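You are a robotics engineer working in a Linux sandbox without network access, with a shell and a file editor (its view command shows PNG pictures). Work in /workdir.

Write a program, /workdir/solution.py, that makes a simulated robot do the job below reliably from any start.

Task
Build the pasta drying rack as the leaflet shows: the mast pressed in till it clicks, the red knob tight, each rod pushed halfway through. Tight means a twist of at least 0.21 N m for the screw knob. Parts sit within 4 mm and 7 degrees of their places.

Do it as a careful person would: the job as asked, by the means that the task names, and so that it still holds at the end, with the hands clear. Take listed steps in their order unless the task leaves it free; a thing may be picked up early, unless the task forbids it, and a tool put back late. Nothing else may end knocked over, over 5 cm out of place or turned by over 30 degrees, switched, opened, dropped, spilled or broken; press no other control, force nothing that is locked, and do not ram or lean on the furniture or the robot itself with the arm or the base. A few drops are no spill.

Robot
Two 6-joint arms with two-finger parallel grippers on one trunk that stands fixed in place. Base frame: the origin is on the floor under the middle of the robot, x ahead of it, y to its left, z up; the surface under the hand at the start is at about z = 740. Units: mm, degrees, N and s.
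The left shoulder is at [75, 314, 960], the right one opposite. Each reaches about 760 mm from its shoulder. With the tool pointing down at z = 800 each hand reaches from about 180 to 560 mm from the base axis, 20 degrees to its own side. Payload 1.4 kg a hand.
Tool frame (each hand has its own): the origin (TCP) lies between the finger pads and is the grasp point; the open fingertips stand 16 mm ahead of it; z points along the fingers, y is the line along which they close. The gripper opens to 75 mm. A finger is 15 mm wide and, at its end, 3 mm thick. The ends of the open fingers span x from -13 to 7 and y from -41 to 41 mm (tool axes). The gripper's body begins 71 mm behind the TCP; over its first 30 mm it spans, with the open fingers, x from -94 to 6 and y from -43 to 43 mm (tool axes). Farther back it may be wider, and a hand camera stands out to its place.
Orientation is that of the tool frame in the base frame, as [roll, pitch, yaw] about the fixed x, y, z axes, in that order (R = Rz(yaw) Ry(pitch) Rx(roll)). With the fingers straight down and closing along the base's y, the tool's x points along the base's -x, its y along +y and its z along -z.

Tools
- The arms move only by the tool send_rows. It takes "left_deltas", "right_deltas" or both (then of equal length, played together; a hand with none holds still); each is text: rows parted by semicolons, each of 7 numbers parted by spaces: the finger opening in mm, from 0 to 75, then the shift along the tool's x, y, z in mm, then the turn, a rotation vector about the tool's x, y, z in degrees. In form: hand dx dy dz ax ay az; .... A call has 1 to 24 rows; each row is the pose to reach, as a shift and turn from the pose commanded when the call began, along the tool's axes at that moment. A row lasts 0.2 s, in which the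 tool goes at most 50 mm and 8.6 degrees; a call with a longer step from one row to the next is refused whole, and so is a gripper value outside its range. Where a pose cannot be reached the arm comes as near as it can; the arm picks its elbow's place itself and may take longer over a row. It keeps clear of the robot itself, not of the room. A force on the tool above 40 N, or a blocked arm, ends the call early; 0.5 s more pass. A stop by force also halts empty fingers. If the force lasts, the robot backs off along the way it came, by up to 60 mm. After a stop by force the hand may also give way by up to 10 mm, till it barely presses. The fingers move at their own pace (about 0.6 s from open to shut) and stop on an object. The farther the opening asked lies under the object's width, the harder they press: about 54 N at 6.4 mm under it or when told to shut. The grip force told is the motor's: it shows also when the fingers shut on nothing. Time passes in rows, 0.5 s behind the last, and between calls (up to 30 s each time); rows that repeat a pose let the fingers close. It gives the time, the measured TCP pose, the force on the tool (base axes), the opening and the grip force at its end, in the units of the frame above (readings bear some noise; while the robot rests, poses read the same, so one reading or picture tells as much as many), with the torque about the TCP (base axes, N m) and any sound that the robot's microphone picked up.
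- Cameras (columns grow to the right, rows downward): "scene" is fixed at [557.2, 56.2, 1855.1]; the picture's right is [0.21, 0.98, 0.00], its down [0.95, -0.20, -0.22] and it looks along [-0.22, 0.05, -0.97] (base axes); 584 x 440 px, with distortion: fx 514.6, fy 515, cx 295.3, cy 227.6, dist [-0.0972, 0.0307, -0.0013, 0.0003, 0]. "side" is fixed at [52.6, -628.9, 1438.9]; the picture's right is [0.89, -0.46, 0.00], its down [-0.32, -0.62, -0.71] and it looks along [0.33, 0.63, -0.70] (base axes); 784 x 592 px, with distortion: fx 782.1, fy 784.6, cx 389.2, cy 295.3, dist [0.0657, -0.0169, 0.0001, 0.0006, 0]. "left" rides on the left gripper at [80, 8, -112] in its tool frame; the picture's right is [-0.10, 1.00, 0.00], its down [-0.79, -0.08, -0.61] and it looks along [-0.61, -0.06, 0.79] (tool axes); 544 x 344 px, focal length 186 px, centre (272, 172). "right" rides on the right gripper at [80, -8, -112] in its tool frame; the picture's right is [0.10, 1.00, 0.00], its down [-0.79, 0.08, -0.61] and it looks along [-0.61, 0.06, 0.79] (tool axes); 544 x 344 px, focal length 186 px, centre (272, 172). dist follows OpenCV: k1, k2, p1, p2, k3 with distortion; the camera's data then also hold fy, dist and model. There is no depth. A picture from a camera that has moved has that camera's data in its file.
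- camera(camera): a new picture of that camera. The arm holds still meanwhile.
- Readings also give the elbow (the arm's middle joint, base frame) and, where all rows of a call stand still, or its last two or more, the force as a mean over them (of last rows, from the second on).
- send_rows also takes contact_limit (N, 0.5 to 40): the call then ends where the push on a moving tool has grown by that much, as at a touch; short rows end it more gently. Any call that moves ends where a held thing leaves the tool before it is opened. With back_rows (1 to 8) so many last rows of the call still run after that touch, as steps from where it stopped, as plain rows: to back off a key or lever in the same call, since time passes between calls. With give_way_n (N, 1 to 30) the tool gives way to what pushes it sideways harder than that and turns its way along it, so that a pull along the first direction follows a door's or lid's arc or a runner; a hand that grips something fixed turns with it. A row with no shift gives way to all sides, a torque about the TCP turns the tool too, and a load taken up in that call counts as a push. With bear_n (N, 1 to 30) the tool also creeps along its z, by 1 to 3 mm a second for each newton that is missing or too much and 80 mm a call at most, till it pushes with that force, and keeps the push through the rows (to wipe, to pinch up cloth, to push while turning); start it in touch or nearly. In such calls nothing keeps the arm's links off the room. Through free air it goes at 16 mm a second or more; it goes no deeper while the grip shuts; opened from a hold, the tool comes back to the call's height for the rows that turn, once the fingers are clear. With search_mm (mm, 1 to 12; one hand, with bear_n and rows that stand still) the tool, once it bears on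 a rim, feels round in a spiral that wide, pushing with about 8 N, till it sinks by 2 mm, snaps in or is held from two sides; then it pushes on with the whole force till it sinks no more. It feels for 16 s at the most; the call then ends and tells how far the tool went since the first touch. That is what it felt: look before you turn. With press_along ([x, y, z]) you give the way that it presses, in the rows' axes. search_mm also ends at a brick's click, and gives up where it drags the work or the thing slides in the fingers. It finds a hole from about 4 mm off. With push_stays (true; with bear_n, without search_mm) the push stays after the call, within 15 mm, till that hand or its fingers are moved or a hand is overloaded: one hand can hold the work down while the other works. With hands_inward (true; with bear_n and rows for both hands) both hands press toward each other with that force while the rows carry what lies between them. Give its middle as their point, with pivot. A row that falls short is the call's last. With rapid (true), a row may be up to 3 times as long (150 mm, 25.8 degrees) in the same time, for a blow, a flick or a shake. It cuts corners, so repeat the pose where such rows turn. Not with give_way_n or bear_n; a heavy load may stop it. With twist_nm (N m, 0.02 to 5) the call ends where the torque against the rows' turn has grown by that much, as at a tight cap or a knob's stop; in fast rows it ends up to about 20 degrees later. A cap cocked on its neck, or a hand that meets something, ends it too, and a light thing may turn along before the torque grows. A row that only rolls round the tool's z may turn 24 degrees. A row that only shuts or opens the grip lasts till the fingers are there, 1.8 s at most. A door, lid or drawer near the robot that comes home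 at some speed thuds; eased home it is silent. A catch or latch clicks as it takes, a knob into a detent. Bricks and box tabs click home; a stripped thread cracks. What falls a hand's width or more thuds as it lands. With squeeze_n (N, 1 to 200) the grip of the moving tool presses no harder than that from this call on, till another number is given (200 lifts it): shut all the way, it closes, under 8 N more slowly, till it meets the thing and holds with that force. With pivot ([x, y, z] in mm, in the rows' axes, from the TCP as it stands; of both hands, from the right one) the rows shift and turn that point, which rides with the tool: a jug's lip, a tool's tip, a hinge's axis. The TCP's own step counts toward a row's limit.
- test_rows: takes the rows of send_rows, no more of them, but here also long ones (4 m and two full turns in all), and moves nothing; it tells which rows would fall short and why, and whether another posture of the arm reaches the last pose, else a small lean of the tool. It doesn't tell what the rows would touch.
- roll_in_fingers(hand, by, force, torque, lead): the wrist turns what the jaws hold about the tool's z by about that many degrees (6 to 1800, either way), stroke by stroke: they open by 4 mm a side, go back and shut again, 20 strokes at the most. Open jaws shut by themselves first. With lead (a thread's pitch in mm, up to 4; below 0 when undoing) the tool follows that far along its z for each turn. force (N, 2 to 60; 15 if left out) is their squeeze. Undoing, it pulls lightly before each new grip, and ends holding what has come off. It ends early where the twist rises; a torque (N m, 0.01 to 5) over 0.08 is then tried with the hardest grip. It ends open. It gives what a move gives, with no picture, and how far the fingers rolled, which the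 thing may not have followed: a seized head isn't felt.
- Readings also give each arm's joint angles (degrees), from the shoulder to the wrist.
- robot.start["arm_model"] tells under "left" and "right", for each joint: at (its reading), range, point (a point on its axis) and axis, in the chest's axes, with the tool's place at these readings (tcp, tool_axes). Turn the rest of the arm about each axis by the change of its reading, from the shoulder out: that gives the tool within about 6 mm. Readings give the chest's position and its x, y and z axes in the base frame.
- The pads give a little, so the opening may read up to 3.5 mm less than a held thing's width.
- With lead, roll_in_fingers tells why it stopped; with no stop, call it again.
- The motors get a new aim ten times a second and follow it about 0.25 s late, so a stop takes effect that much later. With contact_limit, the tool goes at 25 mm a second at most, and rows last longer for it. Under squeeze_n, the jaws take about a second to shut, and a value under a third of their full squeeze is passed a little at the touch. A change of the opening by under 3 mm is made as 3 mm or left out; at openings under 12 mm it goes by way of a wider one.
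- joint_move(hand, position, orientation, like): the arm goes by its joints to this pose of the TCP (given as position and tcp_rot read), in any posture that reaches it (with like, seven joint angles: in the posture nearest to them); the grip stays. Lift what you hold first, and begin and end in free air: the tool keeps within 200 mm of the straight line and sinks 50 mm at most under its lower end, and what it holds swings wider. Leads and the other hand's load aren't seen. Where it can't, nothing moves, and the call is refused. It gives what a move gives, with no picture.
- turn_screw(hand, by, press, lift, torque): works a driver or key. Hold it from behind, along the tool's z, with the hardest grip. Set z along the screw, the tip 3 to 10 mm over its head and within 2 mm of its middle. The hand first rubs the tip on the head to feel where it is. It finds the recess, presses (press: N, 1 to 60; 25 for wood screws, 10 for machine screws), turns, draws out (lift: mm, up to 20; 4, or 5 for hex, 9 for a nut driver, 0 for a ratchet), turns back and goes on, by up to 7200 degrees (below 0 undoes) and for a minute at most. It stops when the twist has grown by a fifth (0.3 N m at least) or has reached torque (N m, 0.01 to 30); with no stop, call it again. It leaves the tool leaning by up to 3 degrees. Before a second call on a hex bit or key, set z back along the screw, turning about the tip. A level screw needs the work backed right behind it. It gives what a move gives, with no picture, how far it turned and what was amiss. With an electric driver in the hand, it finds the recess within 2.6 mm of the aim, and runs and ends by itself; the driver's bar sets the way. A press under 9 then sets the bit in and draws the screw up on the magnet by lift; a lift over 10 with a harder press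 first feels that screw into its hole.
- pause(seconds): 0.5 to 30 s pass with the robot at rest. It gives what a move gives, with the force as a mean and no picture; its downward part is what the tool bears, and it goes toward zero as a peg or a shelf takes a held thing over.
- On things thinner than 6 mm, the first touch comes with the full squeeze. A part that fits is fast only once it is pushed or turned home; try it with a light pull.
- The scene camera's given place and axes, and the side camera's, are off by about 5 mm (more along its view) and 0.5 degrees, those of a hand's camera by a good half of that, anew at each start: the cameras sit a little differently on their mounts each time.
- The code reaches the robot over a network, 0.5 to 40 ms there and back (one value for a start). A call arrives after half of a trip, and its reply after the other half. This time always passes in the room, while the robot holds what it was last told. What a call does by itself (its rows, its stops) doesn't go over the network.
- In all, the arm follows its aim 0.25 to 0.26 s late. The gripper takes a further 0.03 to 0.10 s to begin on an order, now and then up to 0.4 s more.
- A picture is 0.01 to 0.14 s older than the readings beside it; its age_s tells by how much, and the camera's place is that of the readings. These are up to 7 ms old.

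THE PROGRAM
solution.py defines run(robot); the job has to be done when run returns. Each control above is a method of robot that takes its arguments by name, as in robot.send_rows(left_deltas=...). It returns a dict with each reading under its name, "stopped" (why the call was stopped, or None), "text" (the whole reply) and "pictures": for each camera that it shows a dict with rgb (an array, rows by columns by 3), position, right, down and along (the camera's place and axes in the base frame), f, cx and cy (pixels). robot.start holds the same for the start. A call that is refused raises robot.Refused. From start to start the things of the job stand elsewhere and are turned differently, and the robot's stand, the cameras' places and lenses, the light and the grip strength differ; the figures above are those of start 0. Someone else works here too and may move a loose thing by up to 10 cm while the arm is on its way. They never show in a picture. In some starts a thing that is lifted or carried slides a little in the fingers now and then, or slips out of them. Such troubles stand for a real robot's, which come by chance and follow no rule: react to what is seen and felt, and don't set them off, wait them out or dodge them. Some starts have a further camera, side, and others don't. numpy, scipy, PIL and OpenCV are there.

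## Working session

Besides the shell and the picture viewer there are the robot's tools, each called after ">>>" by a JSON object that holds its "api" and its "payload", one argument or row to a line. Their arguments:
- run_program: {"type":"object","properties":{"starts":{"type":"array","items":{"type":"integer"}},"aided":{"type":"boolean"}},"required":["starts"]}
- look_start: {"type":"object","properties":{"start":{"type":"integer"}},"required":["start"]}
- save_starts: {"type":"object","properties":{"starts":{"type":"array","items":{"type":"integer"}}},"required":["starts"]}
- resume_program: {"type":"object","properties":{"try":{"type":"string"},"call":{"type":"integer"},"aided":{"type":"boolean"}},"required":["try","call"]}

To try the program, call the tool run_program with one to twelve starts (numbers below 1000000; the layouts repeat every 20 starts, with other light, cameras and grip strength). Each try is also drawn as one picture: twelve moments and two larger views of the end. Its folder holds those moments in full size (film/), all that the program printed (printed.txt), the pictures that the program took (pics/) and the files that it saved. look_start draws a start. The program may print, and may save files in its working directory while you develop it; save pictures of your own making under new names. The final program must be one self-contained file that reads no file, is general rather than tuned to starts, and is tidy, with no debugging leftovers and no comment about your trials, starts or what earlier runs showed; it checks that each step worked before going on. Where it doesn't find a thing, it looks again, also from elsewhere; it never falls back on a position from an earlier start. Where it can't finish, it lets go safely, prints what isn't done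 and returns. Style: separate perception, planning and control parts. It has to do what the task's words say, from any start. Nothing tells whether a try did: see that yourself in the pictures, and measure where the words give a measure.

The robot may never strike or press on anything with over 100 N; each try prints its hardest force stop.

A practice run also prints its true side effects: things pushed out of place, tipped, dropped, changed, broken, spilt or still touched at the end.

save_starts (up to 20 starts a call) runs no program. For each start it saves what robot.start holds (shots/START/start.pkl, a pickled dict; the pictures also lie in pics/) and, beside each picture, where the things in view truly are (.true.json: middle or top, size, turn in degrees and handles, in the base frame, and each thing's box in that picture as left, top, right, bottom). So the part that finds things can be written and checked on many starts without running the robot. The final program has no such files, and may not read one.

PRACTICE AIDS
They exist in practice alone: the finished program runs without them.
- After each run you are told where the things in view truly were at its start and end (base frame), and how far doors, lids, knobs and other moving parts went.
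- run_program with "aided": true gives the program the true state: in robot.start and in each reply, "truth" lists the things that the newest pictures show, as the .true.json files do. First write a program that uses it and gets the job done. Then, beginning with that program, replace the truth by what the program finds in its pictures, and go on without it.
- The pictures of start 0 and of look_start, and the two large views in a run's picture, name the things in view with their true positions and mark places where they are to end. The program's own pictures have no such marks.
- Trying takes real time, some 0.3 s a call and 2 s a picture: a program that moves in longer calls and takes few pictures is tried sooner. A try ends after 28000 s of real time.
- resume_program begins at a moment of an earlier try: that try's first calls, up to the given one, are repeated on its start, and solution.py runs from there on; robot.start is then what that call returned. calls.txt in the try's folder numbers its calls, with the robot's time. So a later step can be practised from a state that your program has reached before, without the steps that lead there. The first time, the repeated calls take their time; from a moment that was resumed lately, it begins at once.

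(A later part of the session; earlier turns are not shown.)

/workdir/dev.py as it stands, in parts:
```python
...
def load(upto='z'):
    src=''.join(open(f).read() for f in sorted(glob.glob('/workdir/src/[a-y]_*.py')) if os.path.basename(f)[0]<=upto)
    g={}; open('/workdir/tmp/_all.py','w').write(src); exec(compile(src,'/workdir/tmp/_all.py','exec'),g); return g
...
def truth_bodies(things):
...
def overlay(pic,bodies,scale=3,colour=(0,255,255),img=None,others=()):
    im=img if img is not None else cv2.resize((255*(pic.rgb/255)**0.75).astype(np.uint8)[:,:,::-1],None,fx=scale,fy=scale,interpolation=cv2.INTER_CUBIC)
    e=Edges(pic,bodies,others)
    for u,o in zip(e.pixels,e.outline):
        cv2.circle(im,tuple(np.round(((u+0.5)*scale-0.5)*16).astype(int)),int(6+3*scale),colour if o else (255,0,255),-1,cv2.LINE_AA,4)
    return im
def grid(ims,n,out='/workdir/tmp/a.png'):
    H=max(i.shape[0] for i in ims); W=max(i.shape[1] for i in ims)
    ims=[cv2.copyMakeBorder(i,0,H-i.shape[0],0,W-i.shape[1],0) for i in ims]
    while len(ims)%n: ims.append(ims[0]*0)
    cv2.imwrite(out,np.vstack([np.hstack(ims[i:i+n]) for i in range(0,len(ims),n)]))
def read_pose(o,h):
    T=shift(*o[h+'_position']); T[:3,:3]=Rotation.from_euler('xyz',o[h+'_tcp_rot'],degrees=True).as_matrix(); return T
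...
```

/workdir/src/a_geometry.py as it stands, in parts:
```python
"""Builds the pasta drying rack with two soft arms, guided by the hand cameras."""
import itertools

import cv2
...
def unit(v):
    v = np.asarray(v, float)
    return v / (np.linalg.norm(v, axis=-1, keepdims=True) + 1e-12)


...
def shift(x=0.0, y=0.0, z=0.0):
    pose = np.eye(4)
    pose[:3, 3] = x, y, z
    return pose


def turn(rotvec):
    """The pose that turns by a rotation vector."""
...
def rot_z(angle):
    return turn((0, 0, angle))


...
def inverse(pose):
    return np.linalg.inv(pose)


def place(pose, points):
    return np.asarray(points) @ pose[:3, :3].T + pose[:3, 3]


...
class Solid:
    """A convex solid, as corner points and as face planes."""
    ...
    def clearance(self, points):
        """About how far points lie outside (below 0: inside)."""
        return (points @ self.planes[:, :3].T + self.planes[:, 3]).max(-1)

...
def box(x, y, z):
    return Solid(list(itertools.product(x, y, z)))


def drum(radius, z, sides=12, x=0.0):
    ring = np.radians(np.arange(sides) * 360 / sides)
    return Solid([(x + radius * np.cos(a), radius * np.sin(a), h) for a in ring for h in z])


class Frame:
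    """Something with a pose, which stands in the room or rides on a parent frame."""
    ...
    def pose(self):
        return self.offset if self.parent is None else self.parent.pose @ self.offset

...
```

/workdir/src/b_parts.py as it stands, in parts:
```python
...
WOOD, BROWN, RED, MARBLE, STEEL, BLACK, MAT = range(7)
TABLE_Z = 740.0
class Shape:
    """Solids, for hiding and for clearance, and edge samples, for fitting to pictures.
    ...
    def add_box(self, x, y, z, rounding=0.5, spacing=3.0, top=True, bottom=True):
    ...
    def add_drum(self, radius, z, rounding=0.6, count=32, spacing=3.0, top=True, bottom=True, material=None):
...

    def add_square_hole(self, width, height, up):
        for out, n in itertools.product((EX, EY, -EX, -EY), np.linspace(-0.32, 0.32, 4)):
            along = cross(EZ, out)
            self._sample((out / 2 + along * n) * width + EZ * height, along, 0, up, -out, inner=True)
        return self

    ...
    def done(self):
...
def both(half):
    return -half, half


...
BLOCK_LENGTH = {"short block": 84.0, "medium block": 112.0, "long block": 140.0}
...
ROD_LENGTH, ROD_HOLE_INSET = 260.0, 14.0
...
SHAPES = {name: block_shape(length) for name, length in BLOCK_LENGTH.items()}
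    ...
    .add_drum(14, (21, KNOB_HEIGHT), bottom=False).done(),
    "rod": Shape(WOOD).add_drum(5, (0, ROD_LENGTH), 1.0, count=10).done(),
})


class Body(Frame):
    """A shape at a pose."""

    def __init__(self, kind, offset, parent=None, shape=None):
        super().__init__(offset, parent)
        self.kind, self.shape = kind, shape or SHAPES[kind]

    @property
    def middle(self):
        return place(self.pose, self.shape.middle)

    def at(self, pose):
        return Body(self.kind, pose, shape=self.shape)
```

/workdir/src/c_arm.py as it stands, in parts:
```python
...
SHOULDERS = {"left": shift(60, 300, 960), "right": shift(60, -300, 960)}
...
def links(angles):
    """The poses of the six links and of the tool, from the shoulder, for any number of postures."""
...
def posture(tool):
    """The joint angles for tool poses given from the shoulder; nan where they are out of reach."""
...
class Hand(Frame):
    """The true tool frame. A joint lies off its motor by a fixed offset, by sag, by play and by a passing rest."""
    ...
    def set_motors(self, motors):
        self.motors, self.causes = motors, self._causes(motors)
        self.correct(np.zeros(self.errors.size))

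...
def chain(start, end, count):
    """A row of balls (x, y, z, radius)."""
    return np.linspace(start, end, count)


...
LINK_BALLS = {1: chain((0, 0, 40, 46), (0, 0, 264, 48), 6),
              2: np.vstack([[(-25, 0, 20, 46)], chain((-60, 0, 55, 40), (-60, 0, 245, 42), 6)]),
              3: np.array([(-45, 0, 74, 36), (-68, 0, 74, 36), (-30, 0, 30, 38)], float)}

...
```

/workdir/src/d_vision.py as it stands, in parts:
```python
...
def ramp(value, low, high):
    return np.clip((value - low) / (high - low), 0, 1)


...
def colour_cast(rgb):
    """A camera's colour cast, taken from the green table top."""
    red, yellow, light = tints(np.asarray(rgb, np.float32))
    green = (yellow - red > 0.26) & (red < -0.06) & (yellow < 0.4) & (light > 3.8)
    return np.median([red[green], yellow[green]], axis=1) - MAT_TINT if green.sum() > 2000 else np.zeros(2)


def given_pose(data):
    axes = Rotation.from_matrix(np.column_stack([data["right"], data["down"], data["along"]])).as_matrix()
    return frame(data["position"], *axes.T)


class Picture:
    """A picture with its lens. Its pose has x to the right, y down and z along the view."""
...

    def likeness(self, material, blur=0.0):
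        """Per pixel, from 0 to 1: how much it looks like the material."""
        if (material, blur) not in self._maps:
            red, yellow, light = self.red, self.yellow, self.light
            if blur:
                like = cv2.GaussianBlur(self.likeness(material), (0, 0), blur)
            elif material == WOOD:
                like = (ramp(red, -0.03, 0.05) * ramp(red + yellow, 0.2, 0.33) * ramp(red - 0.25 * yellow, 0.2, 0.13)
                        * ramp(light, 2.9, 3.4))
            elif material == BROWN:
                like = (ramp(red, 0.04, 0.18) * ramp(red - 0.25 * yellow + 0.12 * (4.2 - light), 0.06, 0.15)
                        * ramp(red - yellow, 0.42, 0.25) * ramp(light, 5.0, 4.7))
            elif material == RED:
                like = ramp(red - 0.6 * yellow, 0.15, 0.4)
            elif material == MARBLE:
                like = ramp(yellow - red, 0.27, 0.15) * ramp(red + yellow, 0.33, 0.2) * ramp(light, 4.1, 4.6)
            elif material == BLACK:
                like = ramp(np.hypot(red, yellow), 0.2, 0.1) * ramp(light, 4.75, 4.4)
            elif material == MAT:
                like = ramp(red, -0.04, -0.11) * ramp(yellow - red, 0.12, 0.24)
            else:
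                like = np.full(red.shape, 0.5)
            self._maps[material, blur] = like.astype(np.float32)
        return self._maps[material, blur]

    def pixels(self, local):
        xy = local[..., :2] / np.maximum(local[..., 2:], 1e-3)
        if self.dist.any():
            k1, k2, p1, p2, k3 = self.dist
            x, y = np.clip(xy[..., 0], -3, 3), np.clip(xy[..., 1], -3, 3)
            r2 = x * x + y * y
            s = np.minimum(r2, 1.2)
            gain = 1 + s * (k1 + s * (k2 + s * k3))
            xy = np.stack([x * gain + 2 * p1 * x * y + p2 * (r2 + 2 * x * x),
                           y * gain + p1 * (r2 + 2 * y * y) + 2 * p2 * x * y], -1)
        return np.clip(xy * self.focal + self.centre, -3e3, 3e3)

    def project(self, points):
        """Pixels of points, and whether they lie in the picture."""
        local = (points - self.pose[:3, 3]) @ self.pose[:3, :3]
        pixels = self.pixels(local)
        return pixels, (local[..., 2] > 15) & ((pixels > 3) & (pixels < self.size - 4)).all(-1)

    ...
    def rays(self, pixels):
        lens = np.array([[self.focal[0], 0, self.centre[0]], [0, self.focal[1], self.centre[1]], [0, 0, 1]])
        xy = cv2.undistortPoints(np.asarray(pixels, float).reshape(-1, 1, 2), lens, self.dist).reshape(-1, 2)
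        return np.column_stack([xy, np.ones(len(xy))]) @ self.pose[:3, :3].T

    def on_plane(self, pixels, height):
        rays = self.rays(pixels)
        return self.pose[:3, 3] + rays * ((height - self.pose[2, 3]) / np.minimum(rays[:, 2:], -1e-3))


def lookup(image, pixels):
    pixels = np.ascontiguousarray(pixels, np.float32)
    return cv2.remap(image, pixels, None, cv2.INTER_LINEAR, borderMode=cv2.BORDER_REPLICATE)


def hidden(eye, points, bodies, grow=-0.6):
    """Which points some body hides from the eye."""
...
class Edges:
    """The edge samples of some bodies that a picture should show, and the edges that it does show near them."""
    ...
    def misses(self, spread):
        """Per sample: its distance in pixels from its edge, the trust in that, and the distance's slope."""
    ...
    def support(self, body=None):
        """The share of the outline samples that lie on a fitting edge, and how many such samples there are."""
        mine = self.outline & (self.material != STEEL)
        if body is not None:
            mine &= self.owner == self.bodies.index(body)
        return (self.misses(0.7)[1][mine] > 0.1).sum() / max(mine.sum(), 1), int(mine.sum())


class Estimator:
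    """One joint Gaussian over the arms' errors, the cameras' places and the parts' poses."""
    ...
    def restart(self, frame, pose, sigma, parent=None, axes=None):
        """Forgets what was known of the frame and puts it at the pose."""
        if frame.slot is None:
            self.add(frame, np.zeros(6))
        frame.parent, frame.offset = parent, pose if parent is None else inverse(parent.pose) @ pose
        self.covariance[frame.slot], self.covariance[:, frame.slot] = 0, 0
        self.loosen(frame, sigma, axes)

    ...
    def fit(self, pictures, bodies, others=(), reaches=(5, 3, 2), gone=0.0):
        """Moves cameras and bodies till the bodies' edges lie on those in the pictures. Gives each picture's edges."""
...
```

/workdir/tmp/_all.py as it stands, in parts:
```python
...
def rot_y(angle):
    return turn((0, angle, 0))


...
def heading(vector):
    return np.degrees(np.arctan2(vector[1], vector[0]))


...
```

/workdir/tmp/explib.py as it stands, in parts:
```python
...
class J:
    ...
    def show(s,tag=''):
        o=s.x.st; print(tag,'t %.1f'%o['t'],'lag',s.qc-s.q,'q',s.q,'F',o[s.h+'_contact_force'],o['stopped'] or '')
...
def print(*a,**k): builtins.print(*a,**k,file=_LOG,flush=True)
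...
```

View /workdir/tmp/a.png

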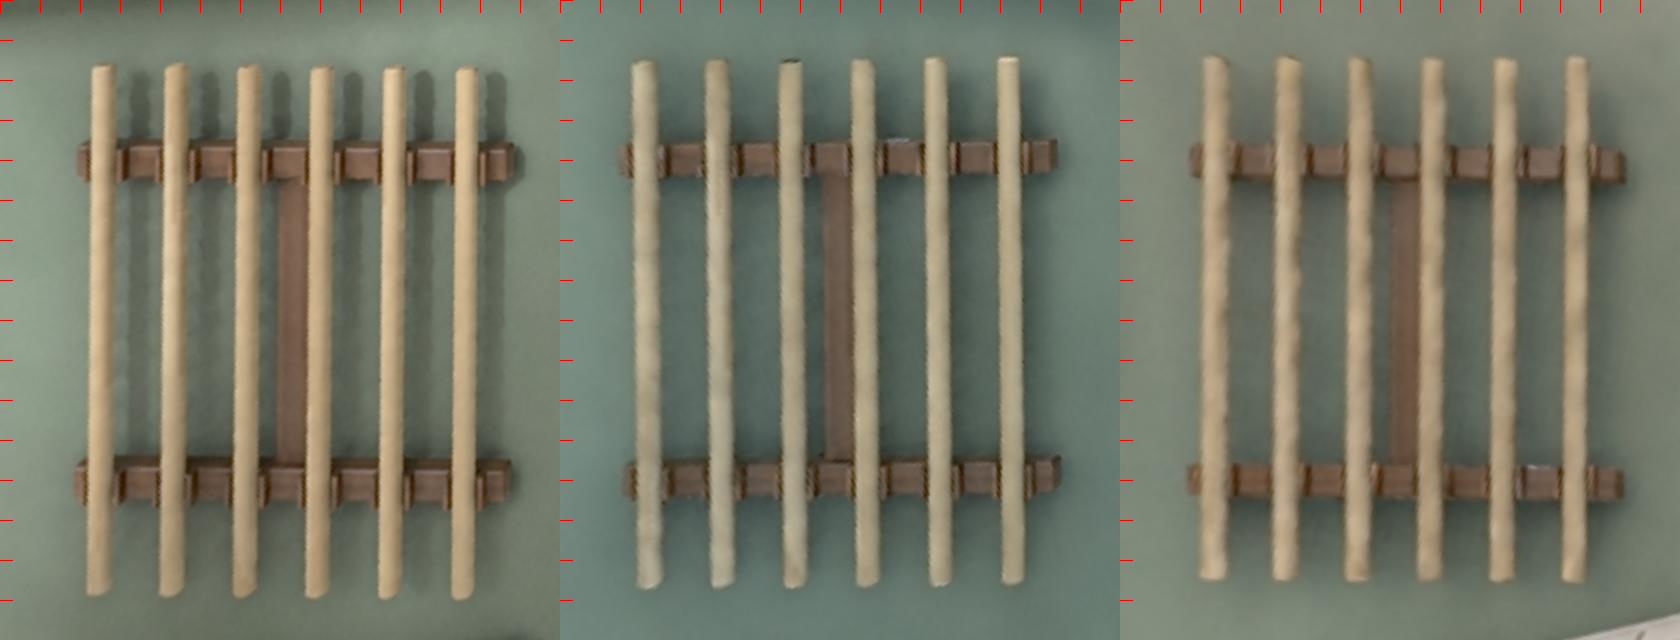

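```bash
cd /workdir
python3 - <<'EOF'
s=open('/workdir/src/b_parts.py').read()
s=s.replace('''    def add_square_hole(''','''    def add_solid(self, solid):
        self.solids.append(solid)
        return self

    def add_square_hole(''')
s=s.replace('''    "rod": Shape(WOOD).add_drum(5, (0, ROD_LENGTH), 1.0, count=10).done(),
})
''','''    "rod": Shape(WOOD).add_drum(5, (0, ROD_LENGTH), 1.0, count=10).done(),
    "rod rest": Shape(BROWN).add_box(both(108), (72, 88), (0, 12)).add_box(both(108), (-88, -72), (0, 12))
    .add_box(both(8), both(72), (0, 4)).done(),
    "leaflet": Shape(MARBLE).add_box((0, 2), both(212), (0, 300))
    .add_solid(Solid([(x, y, z) for x, z in ((3, 2), (3, 260), (164, 95)) for y in both(210)])).done(),
})
KIT = ["foot", "mast", *BLOCK_LENGTH, "spacer", "spacer", "collar", "knob"] + ["rod"] * 6
FITTINGS = ["rod rest", "leaflet"]


class Lie:
    """A way for a part to lie: its pose from the place on the table under its middle."""

    def __init__(self, kind, tipped=(0, 0, 0), period=180.0, lift=0.0, usual=True):
        corners = place(turn(tipped), SHAPES[kind].corners)
        low, high = corners.min(0), corners.max(0)
        self.kind, self.period, self.usual, self.size = kind, period, usual, high - low
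        self.pose = shift(*-(low + high)[:2] / 2, lift - low[2]) @ turn(tipped)
        self.heights = TABLE_Z + lift + self.size[2] * np.array([0, 0.5, 1])

    def at(self, x, y, yaw):
        return shift(x, y, TABLE_Z) @ rot_z(yaw) @ self.pose


LIES = [Lie("foot", period=90), Lie("mast", (0, 90, 0), 360), Lie("rod", (0, 90, 0), lift=12), Lie("rod rest"),
        Lie("spacer", period=90), Lie("collar", period=0), Lie("knob", period=0), Lie("leaflet", (0, 30, 0), 360),
        *(Lie(kind) for kind in BLOCK_LENGTH), *(Lie(kind, (90, 0, 0), usual=False) for kind in BLOCK_LENGTH),
        Lie("rod", (0, 90, 0), usual=False), Lie("spacer", (0, 90, 0), usual=False),
        Lie("knob", (0, 180, 0), 0, usual=False), Lie("knob", (0, 90, 0), 360, usual=False)]
''')
open('/workdir/src/b_parts.py','w').write(s)
s=open('/workdir/src/c_arm.py').read()
s=s.replace('''2: np.vstack([[(-25, 0, 20, 46)], chain((-60, 0, 55, 40), (-60, 0, 245, 42), 6)]),
              3: np.array([(-45, 0, 74, 36), (-68, 0, 74, 36), (-30, 0, 30, 38)], float)}''','''2: np.vstack([[(-45, 0, 15, 54)], chain((-60, 0, 55, 42), (-60, 0, 245, 45), 6)]),
              3: np.array([(-45, 0, 74, 37), (-70, 0, 74, 37), (-35, 0, 25, 44)], float)}''')
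s+='''

def arm_bodies(hand):
    """The arm as solids, for what it hides."""
    tool = Shape(BLACK).add_solid(box((-94, 6), both(max(45, hand.opening / 2 + 33)), (-92, -66)))
    tool.add_solid(drum(30, (-200, -92), 8, -44)).add_solid(box((-94, -70), both(16), (-118, -92)))
    outlines = ([(6, 16, 3), (-9, 16, 3), (6, -20, 10), (-38, -20, 10)], [(6, -20, 10), (-38, -20, 10), (7, -40, 20), (-62, -40, 20)],
                [(7, -40, 20), (-62, -40, 20), (7, -54, 31), (-94, -54, 31), (7, -66, 31), (-94, -66, 31)])
    for side, outline in itertools.product((1, -1), outlines):
        tool.add_solid(Solid([(x, side * (hand.opening / 2 + y), z) for x, z, thick in outline for y in (0, thick)]))
    poses = hand.parent.pose @ links(hand.angles)
    return [Body("hand", np.eye(4), hand, tool)] + [Body("link", poses[k], shape=shape) for k, shape in LINK_SHAPES.items()]


LINK_SHAPES = {1: Shape(BLACK).add_solid(drum(44, (-115, 300), 8)), 2: Shape(BLACK).add_solid(drum(46, (-20, 280), 8, -55)),
               3: Shape(BLACK).add_solid(box((-100, -10), both(34), (0, 108)))}
STAND = Body("stand", np.eye(4), shape=Shape(BLACK).add_solid(box((-80, 170), both(425), (792, 850)))
             .add_solid(box((-85, -15), both(35), (850, 1400))).add_solid(box((-170, 60), both(120), (1400, 1650)))
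             .add_solid(box((18, 102), (258, 342), (850, 995))).add_solid(box((18, 102), (-342, -258), (850, 995))))
'''
open('/workdir/src/c_arm.py','w').write(s)
EOF
cat > src/e_finder.py <<'EOF'


# =====================================================================================
# Perception: finding parts that lie on the table
# =====================================================================================

CELL = 3.0
WHOLE_TABLE = (90.0, -850.0), (1080.0, 850.0)
LYING_SIGMA = np.array([6, 6, 0.15, 0.1, 0.1, 8])


@functools.cache
def probes(lie):
    """Points round a lying part's footprint, just inside and just outside it, in sectors: (sector, point, xy)."""
    half = int(lie.size[:2].max() / 2) + 12
    footprint = np.zeros((2 * half + 1, 2 * half + 1), np.uint8)
    for solid in SHAPES[lie.kind].solids:
        corners = np.round(place(lie.pose, solid.corners)[:, :2] + half).astype(np.int32)
        cv2.fillConvexPoly(footprint, cv2.convexHull(corners), 1)
    rings = []
    for image, gap in ((footprint, 3.5), (1 - footprint, 5.0)):
        ring = np.argwhere(np.abs(cv2.distanceTransform(image, cv2.DIST_L2, 5) - gap - 0.5) <= 0.5)[:, ::-1] - half
        length, width = lie.size[:2] / 2
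        at_end = np.abs(ring[:, 0]) - length > np.abs(ring[:, 1]) - width - 1
        quarter = 2 + (ring[:, 0] > 0) + 2 * (ring[:, 1] > 0)
        sector = np.where(at_end, ring[:, 0] > 0, quarter)
        if lie.kind in ("mast", "rod rest"):
            sector = np.where(np.abs(ring[:, 0]) > length - 32, ring[:, 0] > 0, quarter)
        members = [ring[sector == k] for k in range(6)]
        members = [m[np.argsort(np.arctan2(*(m - m.mean(0) * 0.5).T))] for m in members]
        rings.append(np.array([m[((np.arange(6) + 0.5) * len(m) / 6).astype(int)] for m in members]))
    return rings


class TopView:
    """A picture laid flat at several heights over a part of the table, less what known things hide."""

    def __init__(self, picture, known, window=WHOLE_TABLE):
        self.picture, self.known, self.origin = picture, list(known), np.array(window[0])
        self.grid = np.stack(np.meshgrid(*(np.arange(low, high, CELL) for low, high in zip(*window)), indexing="ij"), -1)
        coarse = np.stack(np.meshgrid(*(np.arange(1.0, size, 3) for size in picture.size)), -1)
        eye, spots = picture.pose[:3, 3], picture.on_plane(coarse, TABLE_Z)
        spots = eye + unit(spots - eye) * np.minimum(np.linalg.norm(spots - eye, axis=1), 2500)[:, None]
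        small = [body for body in known if body.kind in KIT]
        masks = hidden(eye, spots, picture.screens + [b for b in known if b.kind == "leaflet"], 3), hidden(eye, spots, small, 1)
        self.screened, self.taken = (cv2.resize(mask.reshape(coarse.shape[:2]).astype(np.float32), tuple(picture.size))
                                     for mask in masks)
        self._pixels = {}

    def flat(self, image, height):
        if height not in self._pixels:
            pixels, inside = self.picture.project(np.dstack([self.grid, np.full(self.grid.shape[:2], height)]))
            self._pixels[height] = np.where(inside[..., None], pixels, -9).astype(np.float32)
        return cv2.remap(image, self._pixels[height], None, cv2.INTER_LINEAR)

    def mat(self):
        return self.flat(self.picture.likeness(MAT) * (1 - self.screened), TABLE_Z)

    def candidates(self, lie, count):
        """The places and turns at which the lie fits the colours best: (score, x, y, yaw)."""
        like = self.picture.likeness(SHAPES[lie.kind].material) * (1 - self.screened) * (1 - self.taken)
        low, middle, high = (self.flat(like, height) for height in lie.heights)
        unseen = 1 - self.flat(1 - self.screened, lie.heights[1])
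        inside = cv2.GaussianBlur(middle, (0, 0), 0.4) + 0.3 * unseen
        outside = np.minimum(low, high) + 0.15 * unseen
        likely = cv2.dilate(middle, np.ones((7, 7) if lie.size[1] > 20 and lie.size[2] > 10 else (3, 3))) > 0.5
        likely &= cv2.blur(self.mat(), (int(lie.size[1] / CELL) + 25,) * 2) > 0.08
        cells = np.argwhere(likely)
        if not len(cells):
            return []
        pad = int(lie.size[:2].max() / CELL)
        inside, outside = np.pad(inside, pad), np.pad(outside, pad)
        strides = np.array([inside.shape[1], 1])
        index, inside, outside = (cells + pad) @ strides, inside.ravel(), outside.ravel()
        best, best_yaw = np.zeros(len(cells)), np.zeros(len(cells))
        for yaw in np.arange(0, max(lie.period, 1), min(15, 540 / lie.size[0])):
            within, without = (np.round(ring @ rot_z(yaw)[:2, :2].T / CELL).astype(int) @ strides for ring in probes(lie))
            hopeful = np.flatnonzero(inside[index[:, None] + within[:, 3]].mean(1) > 0.45)
            at = index[hopeful, None, None]
            sectors = inside[at + within].mean(2) - outside[at + without].mean(2)
            score = 0.65 * sectors.mean(1) + 0.35 * sectors.min(1)
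            better = score > best[hopeful]
            best[hopeful[better]], best_yaw[hopeful[better]] = score[better], yaw
        found, places = [], self.origin + cells * CELL
        while len(found) < count and best.max() > 0.3:
            k = best.argmax()
            found.append((best[k], *places[k], best_yaw[k]))
            off = np.abs((places - places[k]) @ rot_z(best_yaw[k])[:2, :2])
            best[(off < lie.size[:2] / 2 + 8).all(1)] = 0
        return found

    def check(self, lie, pose):
        """Fits one candidate to the edges. Gives it, and how well its edges were found."""
        estimator, body = Estimator(), Body(lie.kind, pose)
        estimator.restart(body, pose, LYING_SIGMA, axes=shift(*body.middle))
        picture = self.picture.frozen()
        reach = int(np.clip(5 * picture.focal[0] / np.linalg.norm(body.middle - picture.pose[:3, 3]), 3, 8))
        edges = estimator.fit([picture], [body], self.known, (reach, 2))[0]
        share, count = edges.support()
        whole = Edges(picture.bare(), [body]).outline.sum()
        holes = edges.misses(0.7)[1][edges.inner] > 0.06
        return body.at(body.pose), share * min(1, count / max(0.7 * whole, 8)), holes.mean() if len(holes) else 0.5


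def overlap(a, b):
    """Whether two bodies take up the same room."""
    for one, other in ((a, b), (b, a)):
        points = np.vstack([solid.middle + (solid.corners - solid.middle) * share for solid in one.shape.solids
                            for share in np.linspace(0, 0.9, 10)])
        points = place(inverse(other.pose) @ one.pose, points)
        if min(solid.clearance(points).min() for solid in other.shape.solids) < -3:
            return True
    return False


def find_parts(picture, kinds, known, window=WHOLE_TABLE, any_lie=False):
    """Finds as many as it can of the kinds, which may repeat. Gives (body, lie) for each."""
    kinds, found = list(kinds), []
    while kinds:
        view, offers = TopView(picture, known + [body for body, _ in found], window), []
        for lie in LIES:
            if lie.kind in kinds and lie.kind in KIT and (lie.usual or any_lie):
                for score, *spot in view.candidates(lie, kinds.count(lie.kind) + 1):
                    body, share, holes = view.check(lie, lie.at(*spot))
                    if share > 0.6 and score + share > 1.3:
                        offers.append((score + share + 0.3 * holes + 0.05 * lie.usual, body, lie))
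        before = len(found)
        for _, body, lie in sorted(offers, key=lambda offer: -offer[0]):
            if body.kind in kinds and not any(overlap(body, other) for other in known + [b for b, _ in found]):
                kinds.remove(body.kind)
                found.append((body, lie))
        if len(found) == before:
            break
    return found
EOF
python3 - <<'EOF'
s=open('/workdir/src/a_geometry.py').read()
s=s.replace("import itertools\n","import copy\nimport functools\nimport itertools\n"); open('/workdir/src/a_geometry.py','w').write(s)
s=open('/workdir/src/d_vision.py').read()
s=s.replace('''    def likeness(self, material, blur=0.0):
        """Per pixel''','''    def frozen(self):
        """The picture with a camera that no fit moves."""
        picture = copy.copy(self)
        picture.camera, picture.screens = Frame(self.pose), [body.at(body.pose) for body in self.screens]
        return picture

    def bare(self):
        picture = copy.copy(self)
        picture.screens = []
        return picture

    def likeness(self, material, blur=0.0):
        """Per pixel''')
s=s.replace('''        return np.clip(xy * self.focal + self.centre, -3e3, 3e3)''','''        return np.clip(xy * self.focal + self.centre, -3e3, 3e3)''')
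open('/workdir/src/d_vision.py','w').write(s)
EOF
cat > tmp/f1.py <<'EOF'
from dev import *
import time
cam=sys.argv[1]; ims=[]
for s in map(int,sys.argv[2:]) if len(sys.argv)>2 else range(20):
    st=pickle.load(open(f'shots/{s}/start.pkl','rb')); d=st['pictures'][cam]; p=Picture(Frame(given_pose(d)),d,colour_cast(d['rgb']))
    p.screens=[STAND]
    for h in ('left','right'):
        hd=Hand(h); hd.set_motors(posture(inverse(SHOULDERS[h])@read_pose(st,h))); p.screens+=arm_bodies(hd)
    B=truth_bodies(json.load(open(f'shots/{s}/pics/000_scene.true.json'))['things'])
    t=time.time(); F=find_parts(p,KIT,[]); t=time.time()-t
    wrong=[(b.kind,b.middle[:2].round()) for b,_ in F if min([np.linalg.norm(b.middle-c.middle) for c in B if c.kind==b.kind]+[99])>25]
    miss=[(c.kind,'%.2f'%hidden(p.pose[:3,3],place(c.pose,c.shape.corners),p.screens).mean()) for c in B if min([np.linalg.norm(b.middle-c.middle) for b,_ in F if c.kind==b.kind]+[99])>25]
    print(s,'%.1fs'%t,len(F),'WRONG' if wrong else '',wrong,'miss',miss); ims.append(overlay(p,[b for b,_ in F],1.3))
grid(ims[:6],2)
EOF
./py tmp/f1.py scene
```

```text
0 2.8s 15  [] miss []
1 4.3s 4 WRONG [('short block', array([556., 144.]))] miss [('short block', '0.75'), ('rod', '0.50'), ('rod', '0.50'), ('medium block', '0.38'), ('rod', '0.50'), ('rod', '0.50'), ('spacer', '1.00'), ('long block', '0.25'), ('rod', '0.50'), ('rod', '0.50'), ('mast', '0.75'), ('knob', '0.62')]
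2 4.0s 8 WRONG [('long block', array([ 318., -347.]))] miss [('rod', '0.42'), ('spacer', '0.50'), ('rod', '0.50'), ('long block', '0.50'), ('rod', '0.50'), ('rod', '0.50'), ('mast', '0.50')]
3 3.1s 14  [] miss [('spacer', '0.75')]
4 3.4s 15  [] miss []
5 3.8s 14  [] miss [('rod', '0.50')]
6 5.9s 13  [] miss [('spacer', '0.50'), ('mast', '0.33')]
7 2.3s 9  [] miss [('rod', '0.50'), ('rod', '0.50'), ('rod', '0.50'), ('rod', '0.50'), ('rod', '0.50'), ('rod', '0.50')]
8 2.5s 10 WRONG [('long block', array([ 446., -247.]))] miss [('rod', '0.50'), ('rod', '0.50'), ('long block', '0.50'), ('rod', '0.50'), ('rod', '0.50'), ('mast', '0.42')]
9 2.9s 15  [] miss []
10 3.3s 13  [] miss [('medium block', '0.50'), ('mast', '0.25')]
11 3.4s 15  [] miss []
12 4.0s 13 WRONG [('spacer', array([544., 384.]))] miss [('spacer', '0.00'), ('spacer', '0.50'), ('collar', '0.00')]
13 2.4s 12 WRONG [('long block', array([ 339., -414.]))] miss [('rod', '0.00'), ('long block', '0.50'), ('rod', '0.50'), ('rod', '0.50')]
14 3.5s 13 WRONG [('spacer', array([ 306., -228.])), ('spacer', array([ 442., -179.]))] miss [('rod', '0.50'), ('spacer', '0.00'), ('spacer', '0.00'), ('long block', '1.00')]
15 3.5s 11  [] miss [('spacer', '1.00'), ('long block', '0.75'), ('collar', '1.00'), ('mast', '0.75')]
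16 5.0s 13  [] miss [('rod', '0.50'), ('spacer', '0.00')]
17 3.9s 14  [] miss [('long block', '0.50')]
18 3.4s 15  [] miss []
19 4.8s 12 WRONG [('spacer', array([ 291., -298.]))] miss [('spacer', '0.00'), ('long block', '0.50'), ('mast', '0.33'), ('knob', '1.00')]
```

```bash
cd /workdir; cat > tmp/f2.py <<'EOF'
from dev import *
ims=[]
for s in range(20):
    st=pickle.load(open(f'shots/{s}/start.pkl','rb')); d=st['pictures']['scene']; p=Picture(Frame(given_pose(d)),d,colour_cast(d['rgb']))
    B=truth_bodies(json.load(open(f'shots/{s}/pics/000_scene.true.json'))['things'])
    if s not in (12,14,16,19,1,3): continue
    for b in B:
        if b.kind in('spacer','collar'):
            u=p.project(b.middle)[0].astype(int); sl=np.s_[max(u[1]-16,0):u[1]+17,max(u[0]-16,0):u[0]+17]
            a=(255*(p.rgb/255)**0.7).astype(np.uint8)[:,:,::-1][sl]; l=(np.dstack([p.likeness(m) for m in (WOOD,MAT,BROWN)])*255).astype(np.uint8)[sl]
            ims.append(cv2.resize(np.vstack([a,l]),None,fx=5,fy=5,interpolation=cv2.INTER_NEAREST))
grid(ims,9)
EOF
./py tmp/f2.py
```

```text
(no output)
```

View /workdir/tmp/a.png

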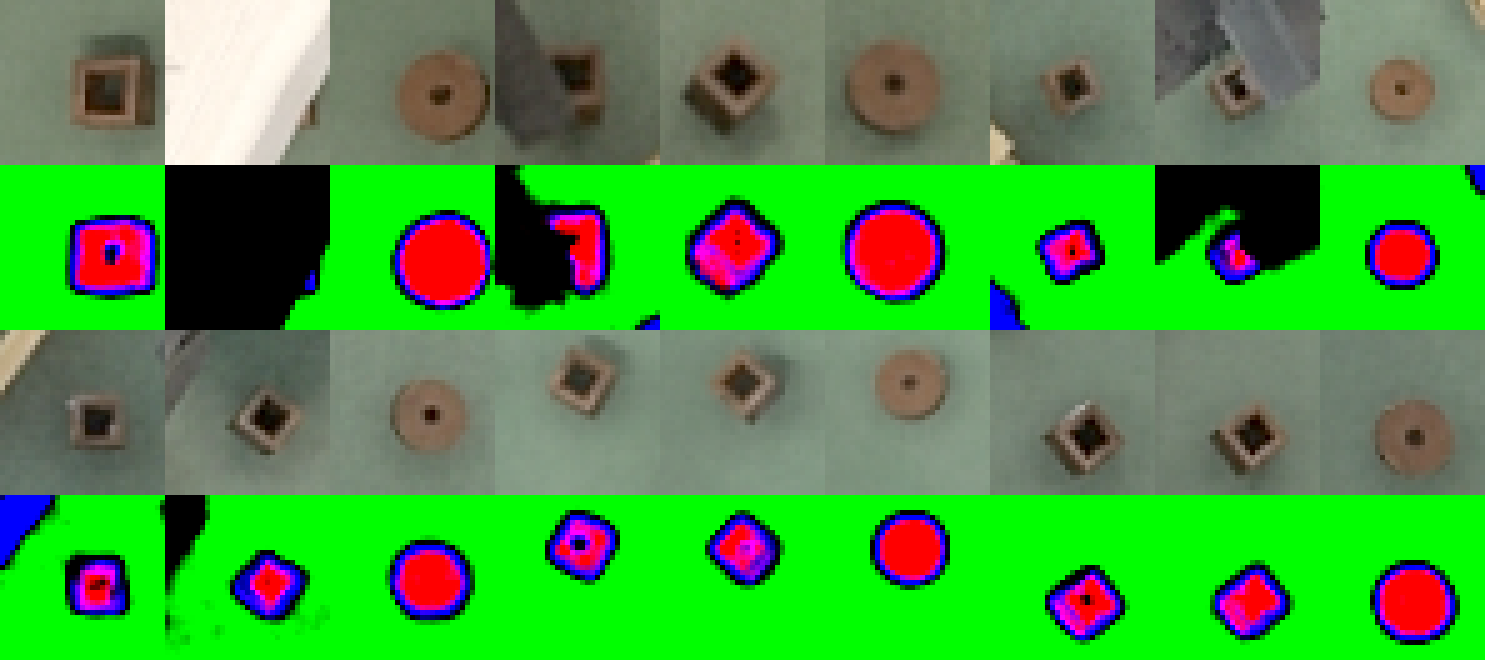

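```bash
cd /workdir; python3 - <<'EOF'
s=open('/workdir/src/d_vision.py').read()
s=s.replace('''                        * ramp(red - yellow, 0.42, 0.25) * ramp(light, 5.0, 4.7))
''','''                        * ramp(red - yellow, 0.42, 0.25) * ramp(light, 5.0, 4.7))
                fringe = cv2.dilate(cv2.blur(like, (2, 2)), np.ones((5, 5))) * ramp(red, -0.06, 0.04) * ramp(light, 5.0, 4.7)
                like = np.maximum(like, fringe)
''')
open('/workdir/src/d_vision.py','w').write(s)
s=open('/workdir/src/e_finder.py').read()
s=s.replace('''        return body.at(body.pose), share * min(1, count / max(0.7 * whole, 8)), holes.mean() if len(holes) else 0.5
''','''        share *= min(1, count / max(0.6 * whole, 8))
        return body.at(body.pose), share, holes.mean() if len(holes) else 0.5, self._filling(body)

    def _filling(self, body):
        """How well the body's colour fills its outline and how far the table top shows round it."""
        picture, eye = self.picture, self.picture.pose[:3, 3]
        corners = picture.project(place(body.pose, body.shape.corners))[0]
        low, high = np.maximum(corners.min(0) - 6, 0), np.minimum(corners.max(0) + 6, picture.size)
        if (high - low).min() < 3:
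            return 0.0
        stride = max(1.0, np.sqrt(np.prod(high - low) / 4000))
        pixels = np.stack(np.meshgrid(*(np.arange(a, b, stride) for a, b in zip(low, high))), -1)
        covered = hidden(eye, eye + 3000 * unit(picture.rays(pixels)), [body], 0).reshape(pixels.shape[:2]).astype(np.uint8)
        near, far = (cv2.dilate(covered, np.ones((n, n))) for n in (3, 7))
        plain = 1 - np.maximum(lookup(self.screened, pixels), lookup(self.taken, pixels))
        alike, mat = (lookup(picture.likeness(material), pixels) for material in (body.shape.material, MAT))
        holed = np.maximum(alike, 0.8 * (1 - mat) * ramp(lookup(picture.light, pixels), 4.2, 3.8))
        shares = [(like * area * plain).sum() / ((area * plain).sum() + 1)
                  for like, area in ((holed, covered), (np.maximum(mat, 0.5 * (1 - alike)), far - near))]
        return shares[0] * shares[1]
''')
s=s.replace('''        small = [body for body in known if body.kind in KIT]
''','''        small = [body for body in known if body.kind != "leaflet"]
''')
s=s.replace('''                    body, share, holes = view.check(lie, lie.at(*spot))
                    if share > 0.6 and score + share > 1.3:
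                        offers.append((score + share + 0.3 * holes + 0.05 * lie.usual, body, lie))
''','''                    body, share, holes, filling = view.check(lie, lie.at(*spot))
                    DEBUG.append((lie.kind,body.middle,score,share,holes,filling))
                    if share > 0.6 and score + share > 1.3:
                        offers.append((score + share + filling + 0.3 * holes + 0.05 * lie.usual, body, lie))
''').replace("lie.kind in kinds and lie.kind in KIT and","lie.kind in kinds and").replace("CELL = 3.0\n","CELL = 3.0\nDEBUG=[]\n")
open('/workdir/src/e_finder.py','w').write(s)
EOF
cat > tmp/f1.py <<'EOF'
from dev import *
import time
cam=sys.argv[1]; ims=[]; good=[];bad=[]
for s in map(int,sys.argv[2:]) if len(sys.argv)>2 else range(20):
    st=pickle.load(open(f'shots/{s}/start.pkl','rb')); d=st['pictures'][cam]; p=Picture(Frame(given_pose(d)),d,colour_cast(d['rgb']))
    p.screens=[STAND]
    for h in ('left','right'):
        hd=Hand(h); hd.set_motors(posture(inverse(SHOULDERS[h])@read_pose(st,h))); p.screens+=arm_bodies(hd)
    B=truth_bodies(json.load(open(f'shots/{s}/pics/000_scene.true.json'))['things']); DEBUG.clear()
    t=time.time(); F=find_parts(p,KIT,[]); t=time.time()-t
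    wrong=[(b.kind,b.middle[:2].round()) for b,_ in F if min([np.linalg.norm(b.middle-c.middle) for c in B if c.kind==b.kind]+[99])>25]
    miss=[(c.kind,'%.2f'%hidden(p.pose[:3,3],place(c.pose,c.shape.corners),p.screens).mean()) for c in B if min([np.linalg.norm(b.middle-c.middle) for b,_ in F if c.kind==b.kind]+[99])>25]
    for k,m,*v in DEBUG: (good if min([np.linalg.norm(m-c.middle) for c in B if c.kind==k]+[99])<20 else bad).append((k,*v))
    print(s,'%.1fs'%t,len(F),'WRONG' if wrong else '',wrong,'miss',[m for m in miss if m[1]=='0.00']); ims.append(overlay(p,[b for b,_ in F],1.3) if F else p.rgb.astype(np.uint8))
for k in dict.fromkeys(KIT):
    g=np.array([v[1:] for v in good if v[0]==k]); b=np.array([v[1:] for v in bad if v[0]==k]+[(0,0,0,0)])
    print(k,len(g),'good 15%',np.percentile(g,15,axis=0),'med',np.median(g,0),'worst bad',*b[np.argsort(-b[:,[0,1,3]].sum(1))[:3]])
grid(ims[:6],2)
EOF
./py tmp/f1.py scene
```

```text
0 2.6s 15  [] miss []
1 5.5s 6 WRONG [('short block', array([556., 144.])), ('spacer', array([ 226., -412.])), ('medium block', array([410., 265.]))] miss []
2 3.9s 11 WRONG [('spacer', array([ 369., -340.]))] miss []
3 2.7s 14  [] miss []
4 2.8s 15  [] miss []
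5 2.9s 15  [] miss []
6 4.4s 14 WRONG [('spacer', array([ 787., -214.]))] miss []
7 2.1s 9  [] miss []
8 3.1s 12  [] miss []
9 2.9s 15  [] miss []
10 3.8s 14  [] miss []
11 3.5s 15  [] miss []
12 3.6s 14  [] miss []
13 3.4s 13 WRONG [('long block', array([705., 546.]))] miss []
14 2.9s 14  [] miss []
15 2.6s 11  [] miss []
16 3.4s 15  [] miss []
17 3.4s 14  [] miss []
18 3.5s 15  [] miss []
19 6.4s 13  [] miss []
foot 19 good 15% [0.61 1.   1.   0.94] med [0.86 1.   1.   0.98] worst bad [0.54 1.   1.   0.98] [0.57 0.62 0.12 0.37] [0.41 0.51 0.44 0.45]
mast 16 good 15% [0.44 0.75 0.5  0.78] med [0.85 0.97 0.5  0.92] worst bad [0.5  0.91 0.5  0.82] [0.45 0.7  0.5  0.51] [0.42 0.46 0.5  0.59]
short block 19 good 15% [0.94 0.95 0.99 0.85] med [0.98 1.   1.   0.9 ] worst bad [0.58 1.   0.38 0.9 ] [0.61 1.   0.19 0.73] [0.6  0.86 0.57 0.75]
medium block 20 good 15% [0.91 0.87 1.   0.87] med [0.97 1.   1.   0.91] worst bad [0.52 0.98 0.44 0.82] [0.61 0.88 0.31 0.77] [0.61 0.86 0.25 0.77]
long block 14 good 15% [0.8  0.91 1.   0.86] med [0.97 0.99 1.   0.89] worst bad [0.54 0.98 0.38 0.85] [0.61 0.85 0.   0.72] [0.65 0.7  0.   0.76]
spacer 34 good 15% [0.96 0.98 1.   0.86] med [0.99 1.   1.   0.88] worst bad [0.96 1.   0.25 0.9 ] [0.89 1.   0.38 0.86] [0.89 1.   0.38 0.87]
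collar 19 good 15% [0.98 1.   1.   0.9 ] med [0.99 1.   1.   0.92] worst bad [0.94 1.   0.5  0.87] [0.93 1.   0.67 0.88] [0.91 1.   0.42 0.86]
knob 20 good 15% [0.43 0.93 0.5  0.64] med [0.97 1.   0.5  0.72] worst bad [0.98 1.   0.5  0.73] [0. 0. 0. 0.]
rod 126 good 15% [0.4  0.85 0.5  0.6 ] med [0.7  1.   0.5  0.75] worst bad [0.51 0.93 0.5  0.45] [0.49 0.76 0.5  0.62] [0.57 0.87 0.5  0.36]
```

```bash
cd /workdir; python3 - <<'EOF'
s=open('/workdir/src/e_finder.py').read()
s=s.replace("holes.mean() if len(holes) else 0.5","holes.mean() if len(holes) > 3 else 0.8")
s=s.replace("if share > 0.6 and score + share > 1.3:","if share > 0.8 and holes > 0.72 and filling > 0.55:").replace("best.max() > 0.3:","best.max() > 0.52:")
s=s.replace('''    def candidates(self''','''    def table_points(self):
        """The outline of the largest stretch of table top."""
        mat = cv2.morphologyEx((self.mat() > 0.6).astype(np.uint8), cv2.MORPH_OPEN, np.ones((7, 7)))
        labels = cv2.connectedComponents(cv2.dilate(mat | (self.flat(self.screened, TABLE_Z) > 0.5), np.ones((9, 9))))[1]
        if not mat.any():
            return np.zeros((0, 2))
        cells = np.argwhere(mat & (labels == np.bincount(labels[mat > 0]).argmax()))
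        return self.origin + CELL * cv2.convexHull(cells.astype(np.int32))[:, 0]

    def leaflet(self):
        """The leaflet, by its white sheet with the table top before it and beside it; None if it doesn't show."""
        mat, paper = (self.picture.likeness(material) * (1 - self.screened) for material in (MAT, MARBLE))
        pad, across = 100, np.linspace(-200, 200, 21)
        floor, sheet = np.pad(self.flat(mat - paper, TABLE_Z), pad), np.pad(self.flat(paper - mat, TABLE_Z + 10), pad)
        cells = np.argwhere((np.roll(floor, 3, 0) > 0.4) & (np.roll(sheet, -4, 0) > 0.3))
        best = 1.1, None
        for yaw in np.arange(-30, 31, 1.5) if len(cells) else ():
            def mean(image, ahead, aside):
                spots = np.stack(np.broadcast_arrays(ahead, aside), -1) @ rot_z(yaw)[:2, :2].T
                return image[tuple((cells[:, None] + np.round(spots / CELL).astype(int)).transpose(2, 0, 1))].mean(1)
            score = mean(floor, -7, across) + mean(sheet, 13, across) + 0.3 * mean(floor, 8, np.array([-240, -224, 224, 240]))
            if score.max() > best[0]:
                best = score.max(), shift(*self.origin + CELL * (cells[score.argmax()] - pad), TABLE_Z) @ rot_z(yaw)
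        return None if best[1] is None else Body("leaflet", best[1] @ rot_y(30))

    def candidates(self''')
s=s.replace('''lie.kind in ("mast", "rod rest")''','''lie.kind == "mast"''')
open('/workdir/src/e_finder.py','w').write(s)
s=open('/workdir/src/b_parts.py').read()
s=s.replace(''' Lie("rod rest"),
''','\n').replace(''' Lie("leaflet", (0, 30, 0), 360),''','').replace('FITTINGS = ["rod rest", "leaflet"]\n','')
open('/workdir/src/b_parts.py','w').write(s)
EOF
cat > tmp/f3.py <<'EOF'
from dev import *
import time
cam=sys.argv[1]; ims=[]
for s in range(20):
    st=pickle.load(open(f'shots/{s}/start.pkl','rb')); d=st['pictures'][cam]; p=Picture(Frame(given_pose(d)),d,colour_cast(d['rgb']))
    p.screens=[STAND]
    for h in ('left','right'):
        hd=Hand(h); hd.set_motors(posture(inverse(SHOULDERS[h])@read_pose(st,h))); p.screens+=arm_bodies(hd)
    v=TopView(p,[]); L=v.leaflet(); pts=v.table_points(); r=cv2.minAreaRect(pts.astype(np.float32)); bx=cv2.boxPoints(r)
    print(s,None if L is None else (L.pose[:2,3],round(heading(L.pose[:3,1])-90,1)),np.round(r[0]),np.round(r[1]),round(r[2],1),bx.min(0).round(),bx.max(0).round())
    im=overlay(p,[L],.68) if L else cv2.resize(p.rgb.astype(np.uint8),None,fx=.68,fy=.68)
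    for i in range(4):
        u,ok=p.project(np.linspace([*bx[i],740],[*bx[i-1],740],30)); cv2.polylines(im,[np.round((u[ok]+.5)*.68).astype(np.int32)],False,(0,0,255),1)
    ims.append(im)
grid(ims,4)
EOF
./py tmp/f3.py scene
```

```text
0 (array([ 567., -118.]), np.float64(-4.5)) [504.  51.] [1212.  690.] 89.6 [ 155. -557.] [853. 660.]
1 (array([831., 323.]), np.float64(-1.5)) [ 507. -101.] [ 657. 1217.] 0.2 [ 177. -711.] [838. 508.]
2 (array([837., 269.]), np.float64(1.5)) [498. -60.] [ 699. 1227.] 0.2 [ 147. -675.] [849. 554.]
3 (array([690., -76.]), np.float64(-4.5)) [591. -44.] [1207.  692.] 89.1 [ 236. -653.] [947. 565.]
4 (array([ 666., -157.]), np.float64(-4.5)) [605.  22.] [1220.  700.] 89.5 [ 249. -592.] [961. 635.]
5 (array([ 774., -160.]), np.float64(-1.5)) [ 646. -101.] [1224.  703.] 89.5 [ 289. -716.] [1003.  514.]
6 (array([744., -70.]), np.float64(-1.5)) [644. -54.] [ 696. 1213.] 0.6 [ 290. -664.] [998. 556.]
7 (array([834., 383.]), np.float64(-1.5)) [516. -39.] [1212.  651.] 89.8 [ 189. -647.] [843. 568.]
8 (array([ 570., -145.]), np.float64(7.5)) [491.  23.] [ 697. 1215.] 0.8 [ 134. -589.] [847. 635.]
9 (array([723., -88.]), np.float64(4.5)) [651. -27.] [1223.  699.] 89.7 [ 298. -640.] [1004.  587.]
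10 (array([615., -88.]), np.float64(-1.5)) [543.  55.] [ 697. 1207.] 0.6 [ 189. -552.] [897. 662.]
11 (array([ 777., -103.]), np.float64(1.5)) [654. -82.] [1230.  702.] 90.0 [ 303. -697.] [1005.  533.]
12 (array([753.,   2.]), np.float64(-3.0)) [647.  11.] [1218.  699.] 90.0 [ 297. -598.] [996. 620.]
13 (array([834., 266.]), np.float64(0.0)) [518. -66.] [1155.  657.] 90.0 [ 189. -643.] [846. 512.]
14 (array([573., -97.]), np.float64(-9.0)) [502.  70.] [ 697. 1213.] 0.5 [ 149. -539.] [856. 680.]
15 (array([702., -97.]), np.float64(-7.5)) [597. -84.] [ 701. 1222.] 0.2 [ 244. -696.] [949. 528.]
16 (array([780., -61.]), np.float64(-6.0)) [666. -33.] [1219.  700.] 89.8 [ 314. -644.] [1018.  577.]
17 (array([582.,  74.]), np.float64(-6.0)) [505.  71.] [ 693. 1200.] -0.0 [ 159. -529.] [852. 671.]
18 (array([ 654., -121.]), np.float64(-4.5)) [ 542. -136.] [1206.  693.] 90.0 [ 195. -739.] [888. 467.]
19 (array([600., -85.]), np.float64(3.0)) [509.  15.] [ 695. 1218.] 0.3 [ 158. -595.] [860. 626.]
```

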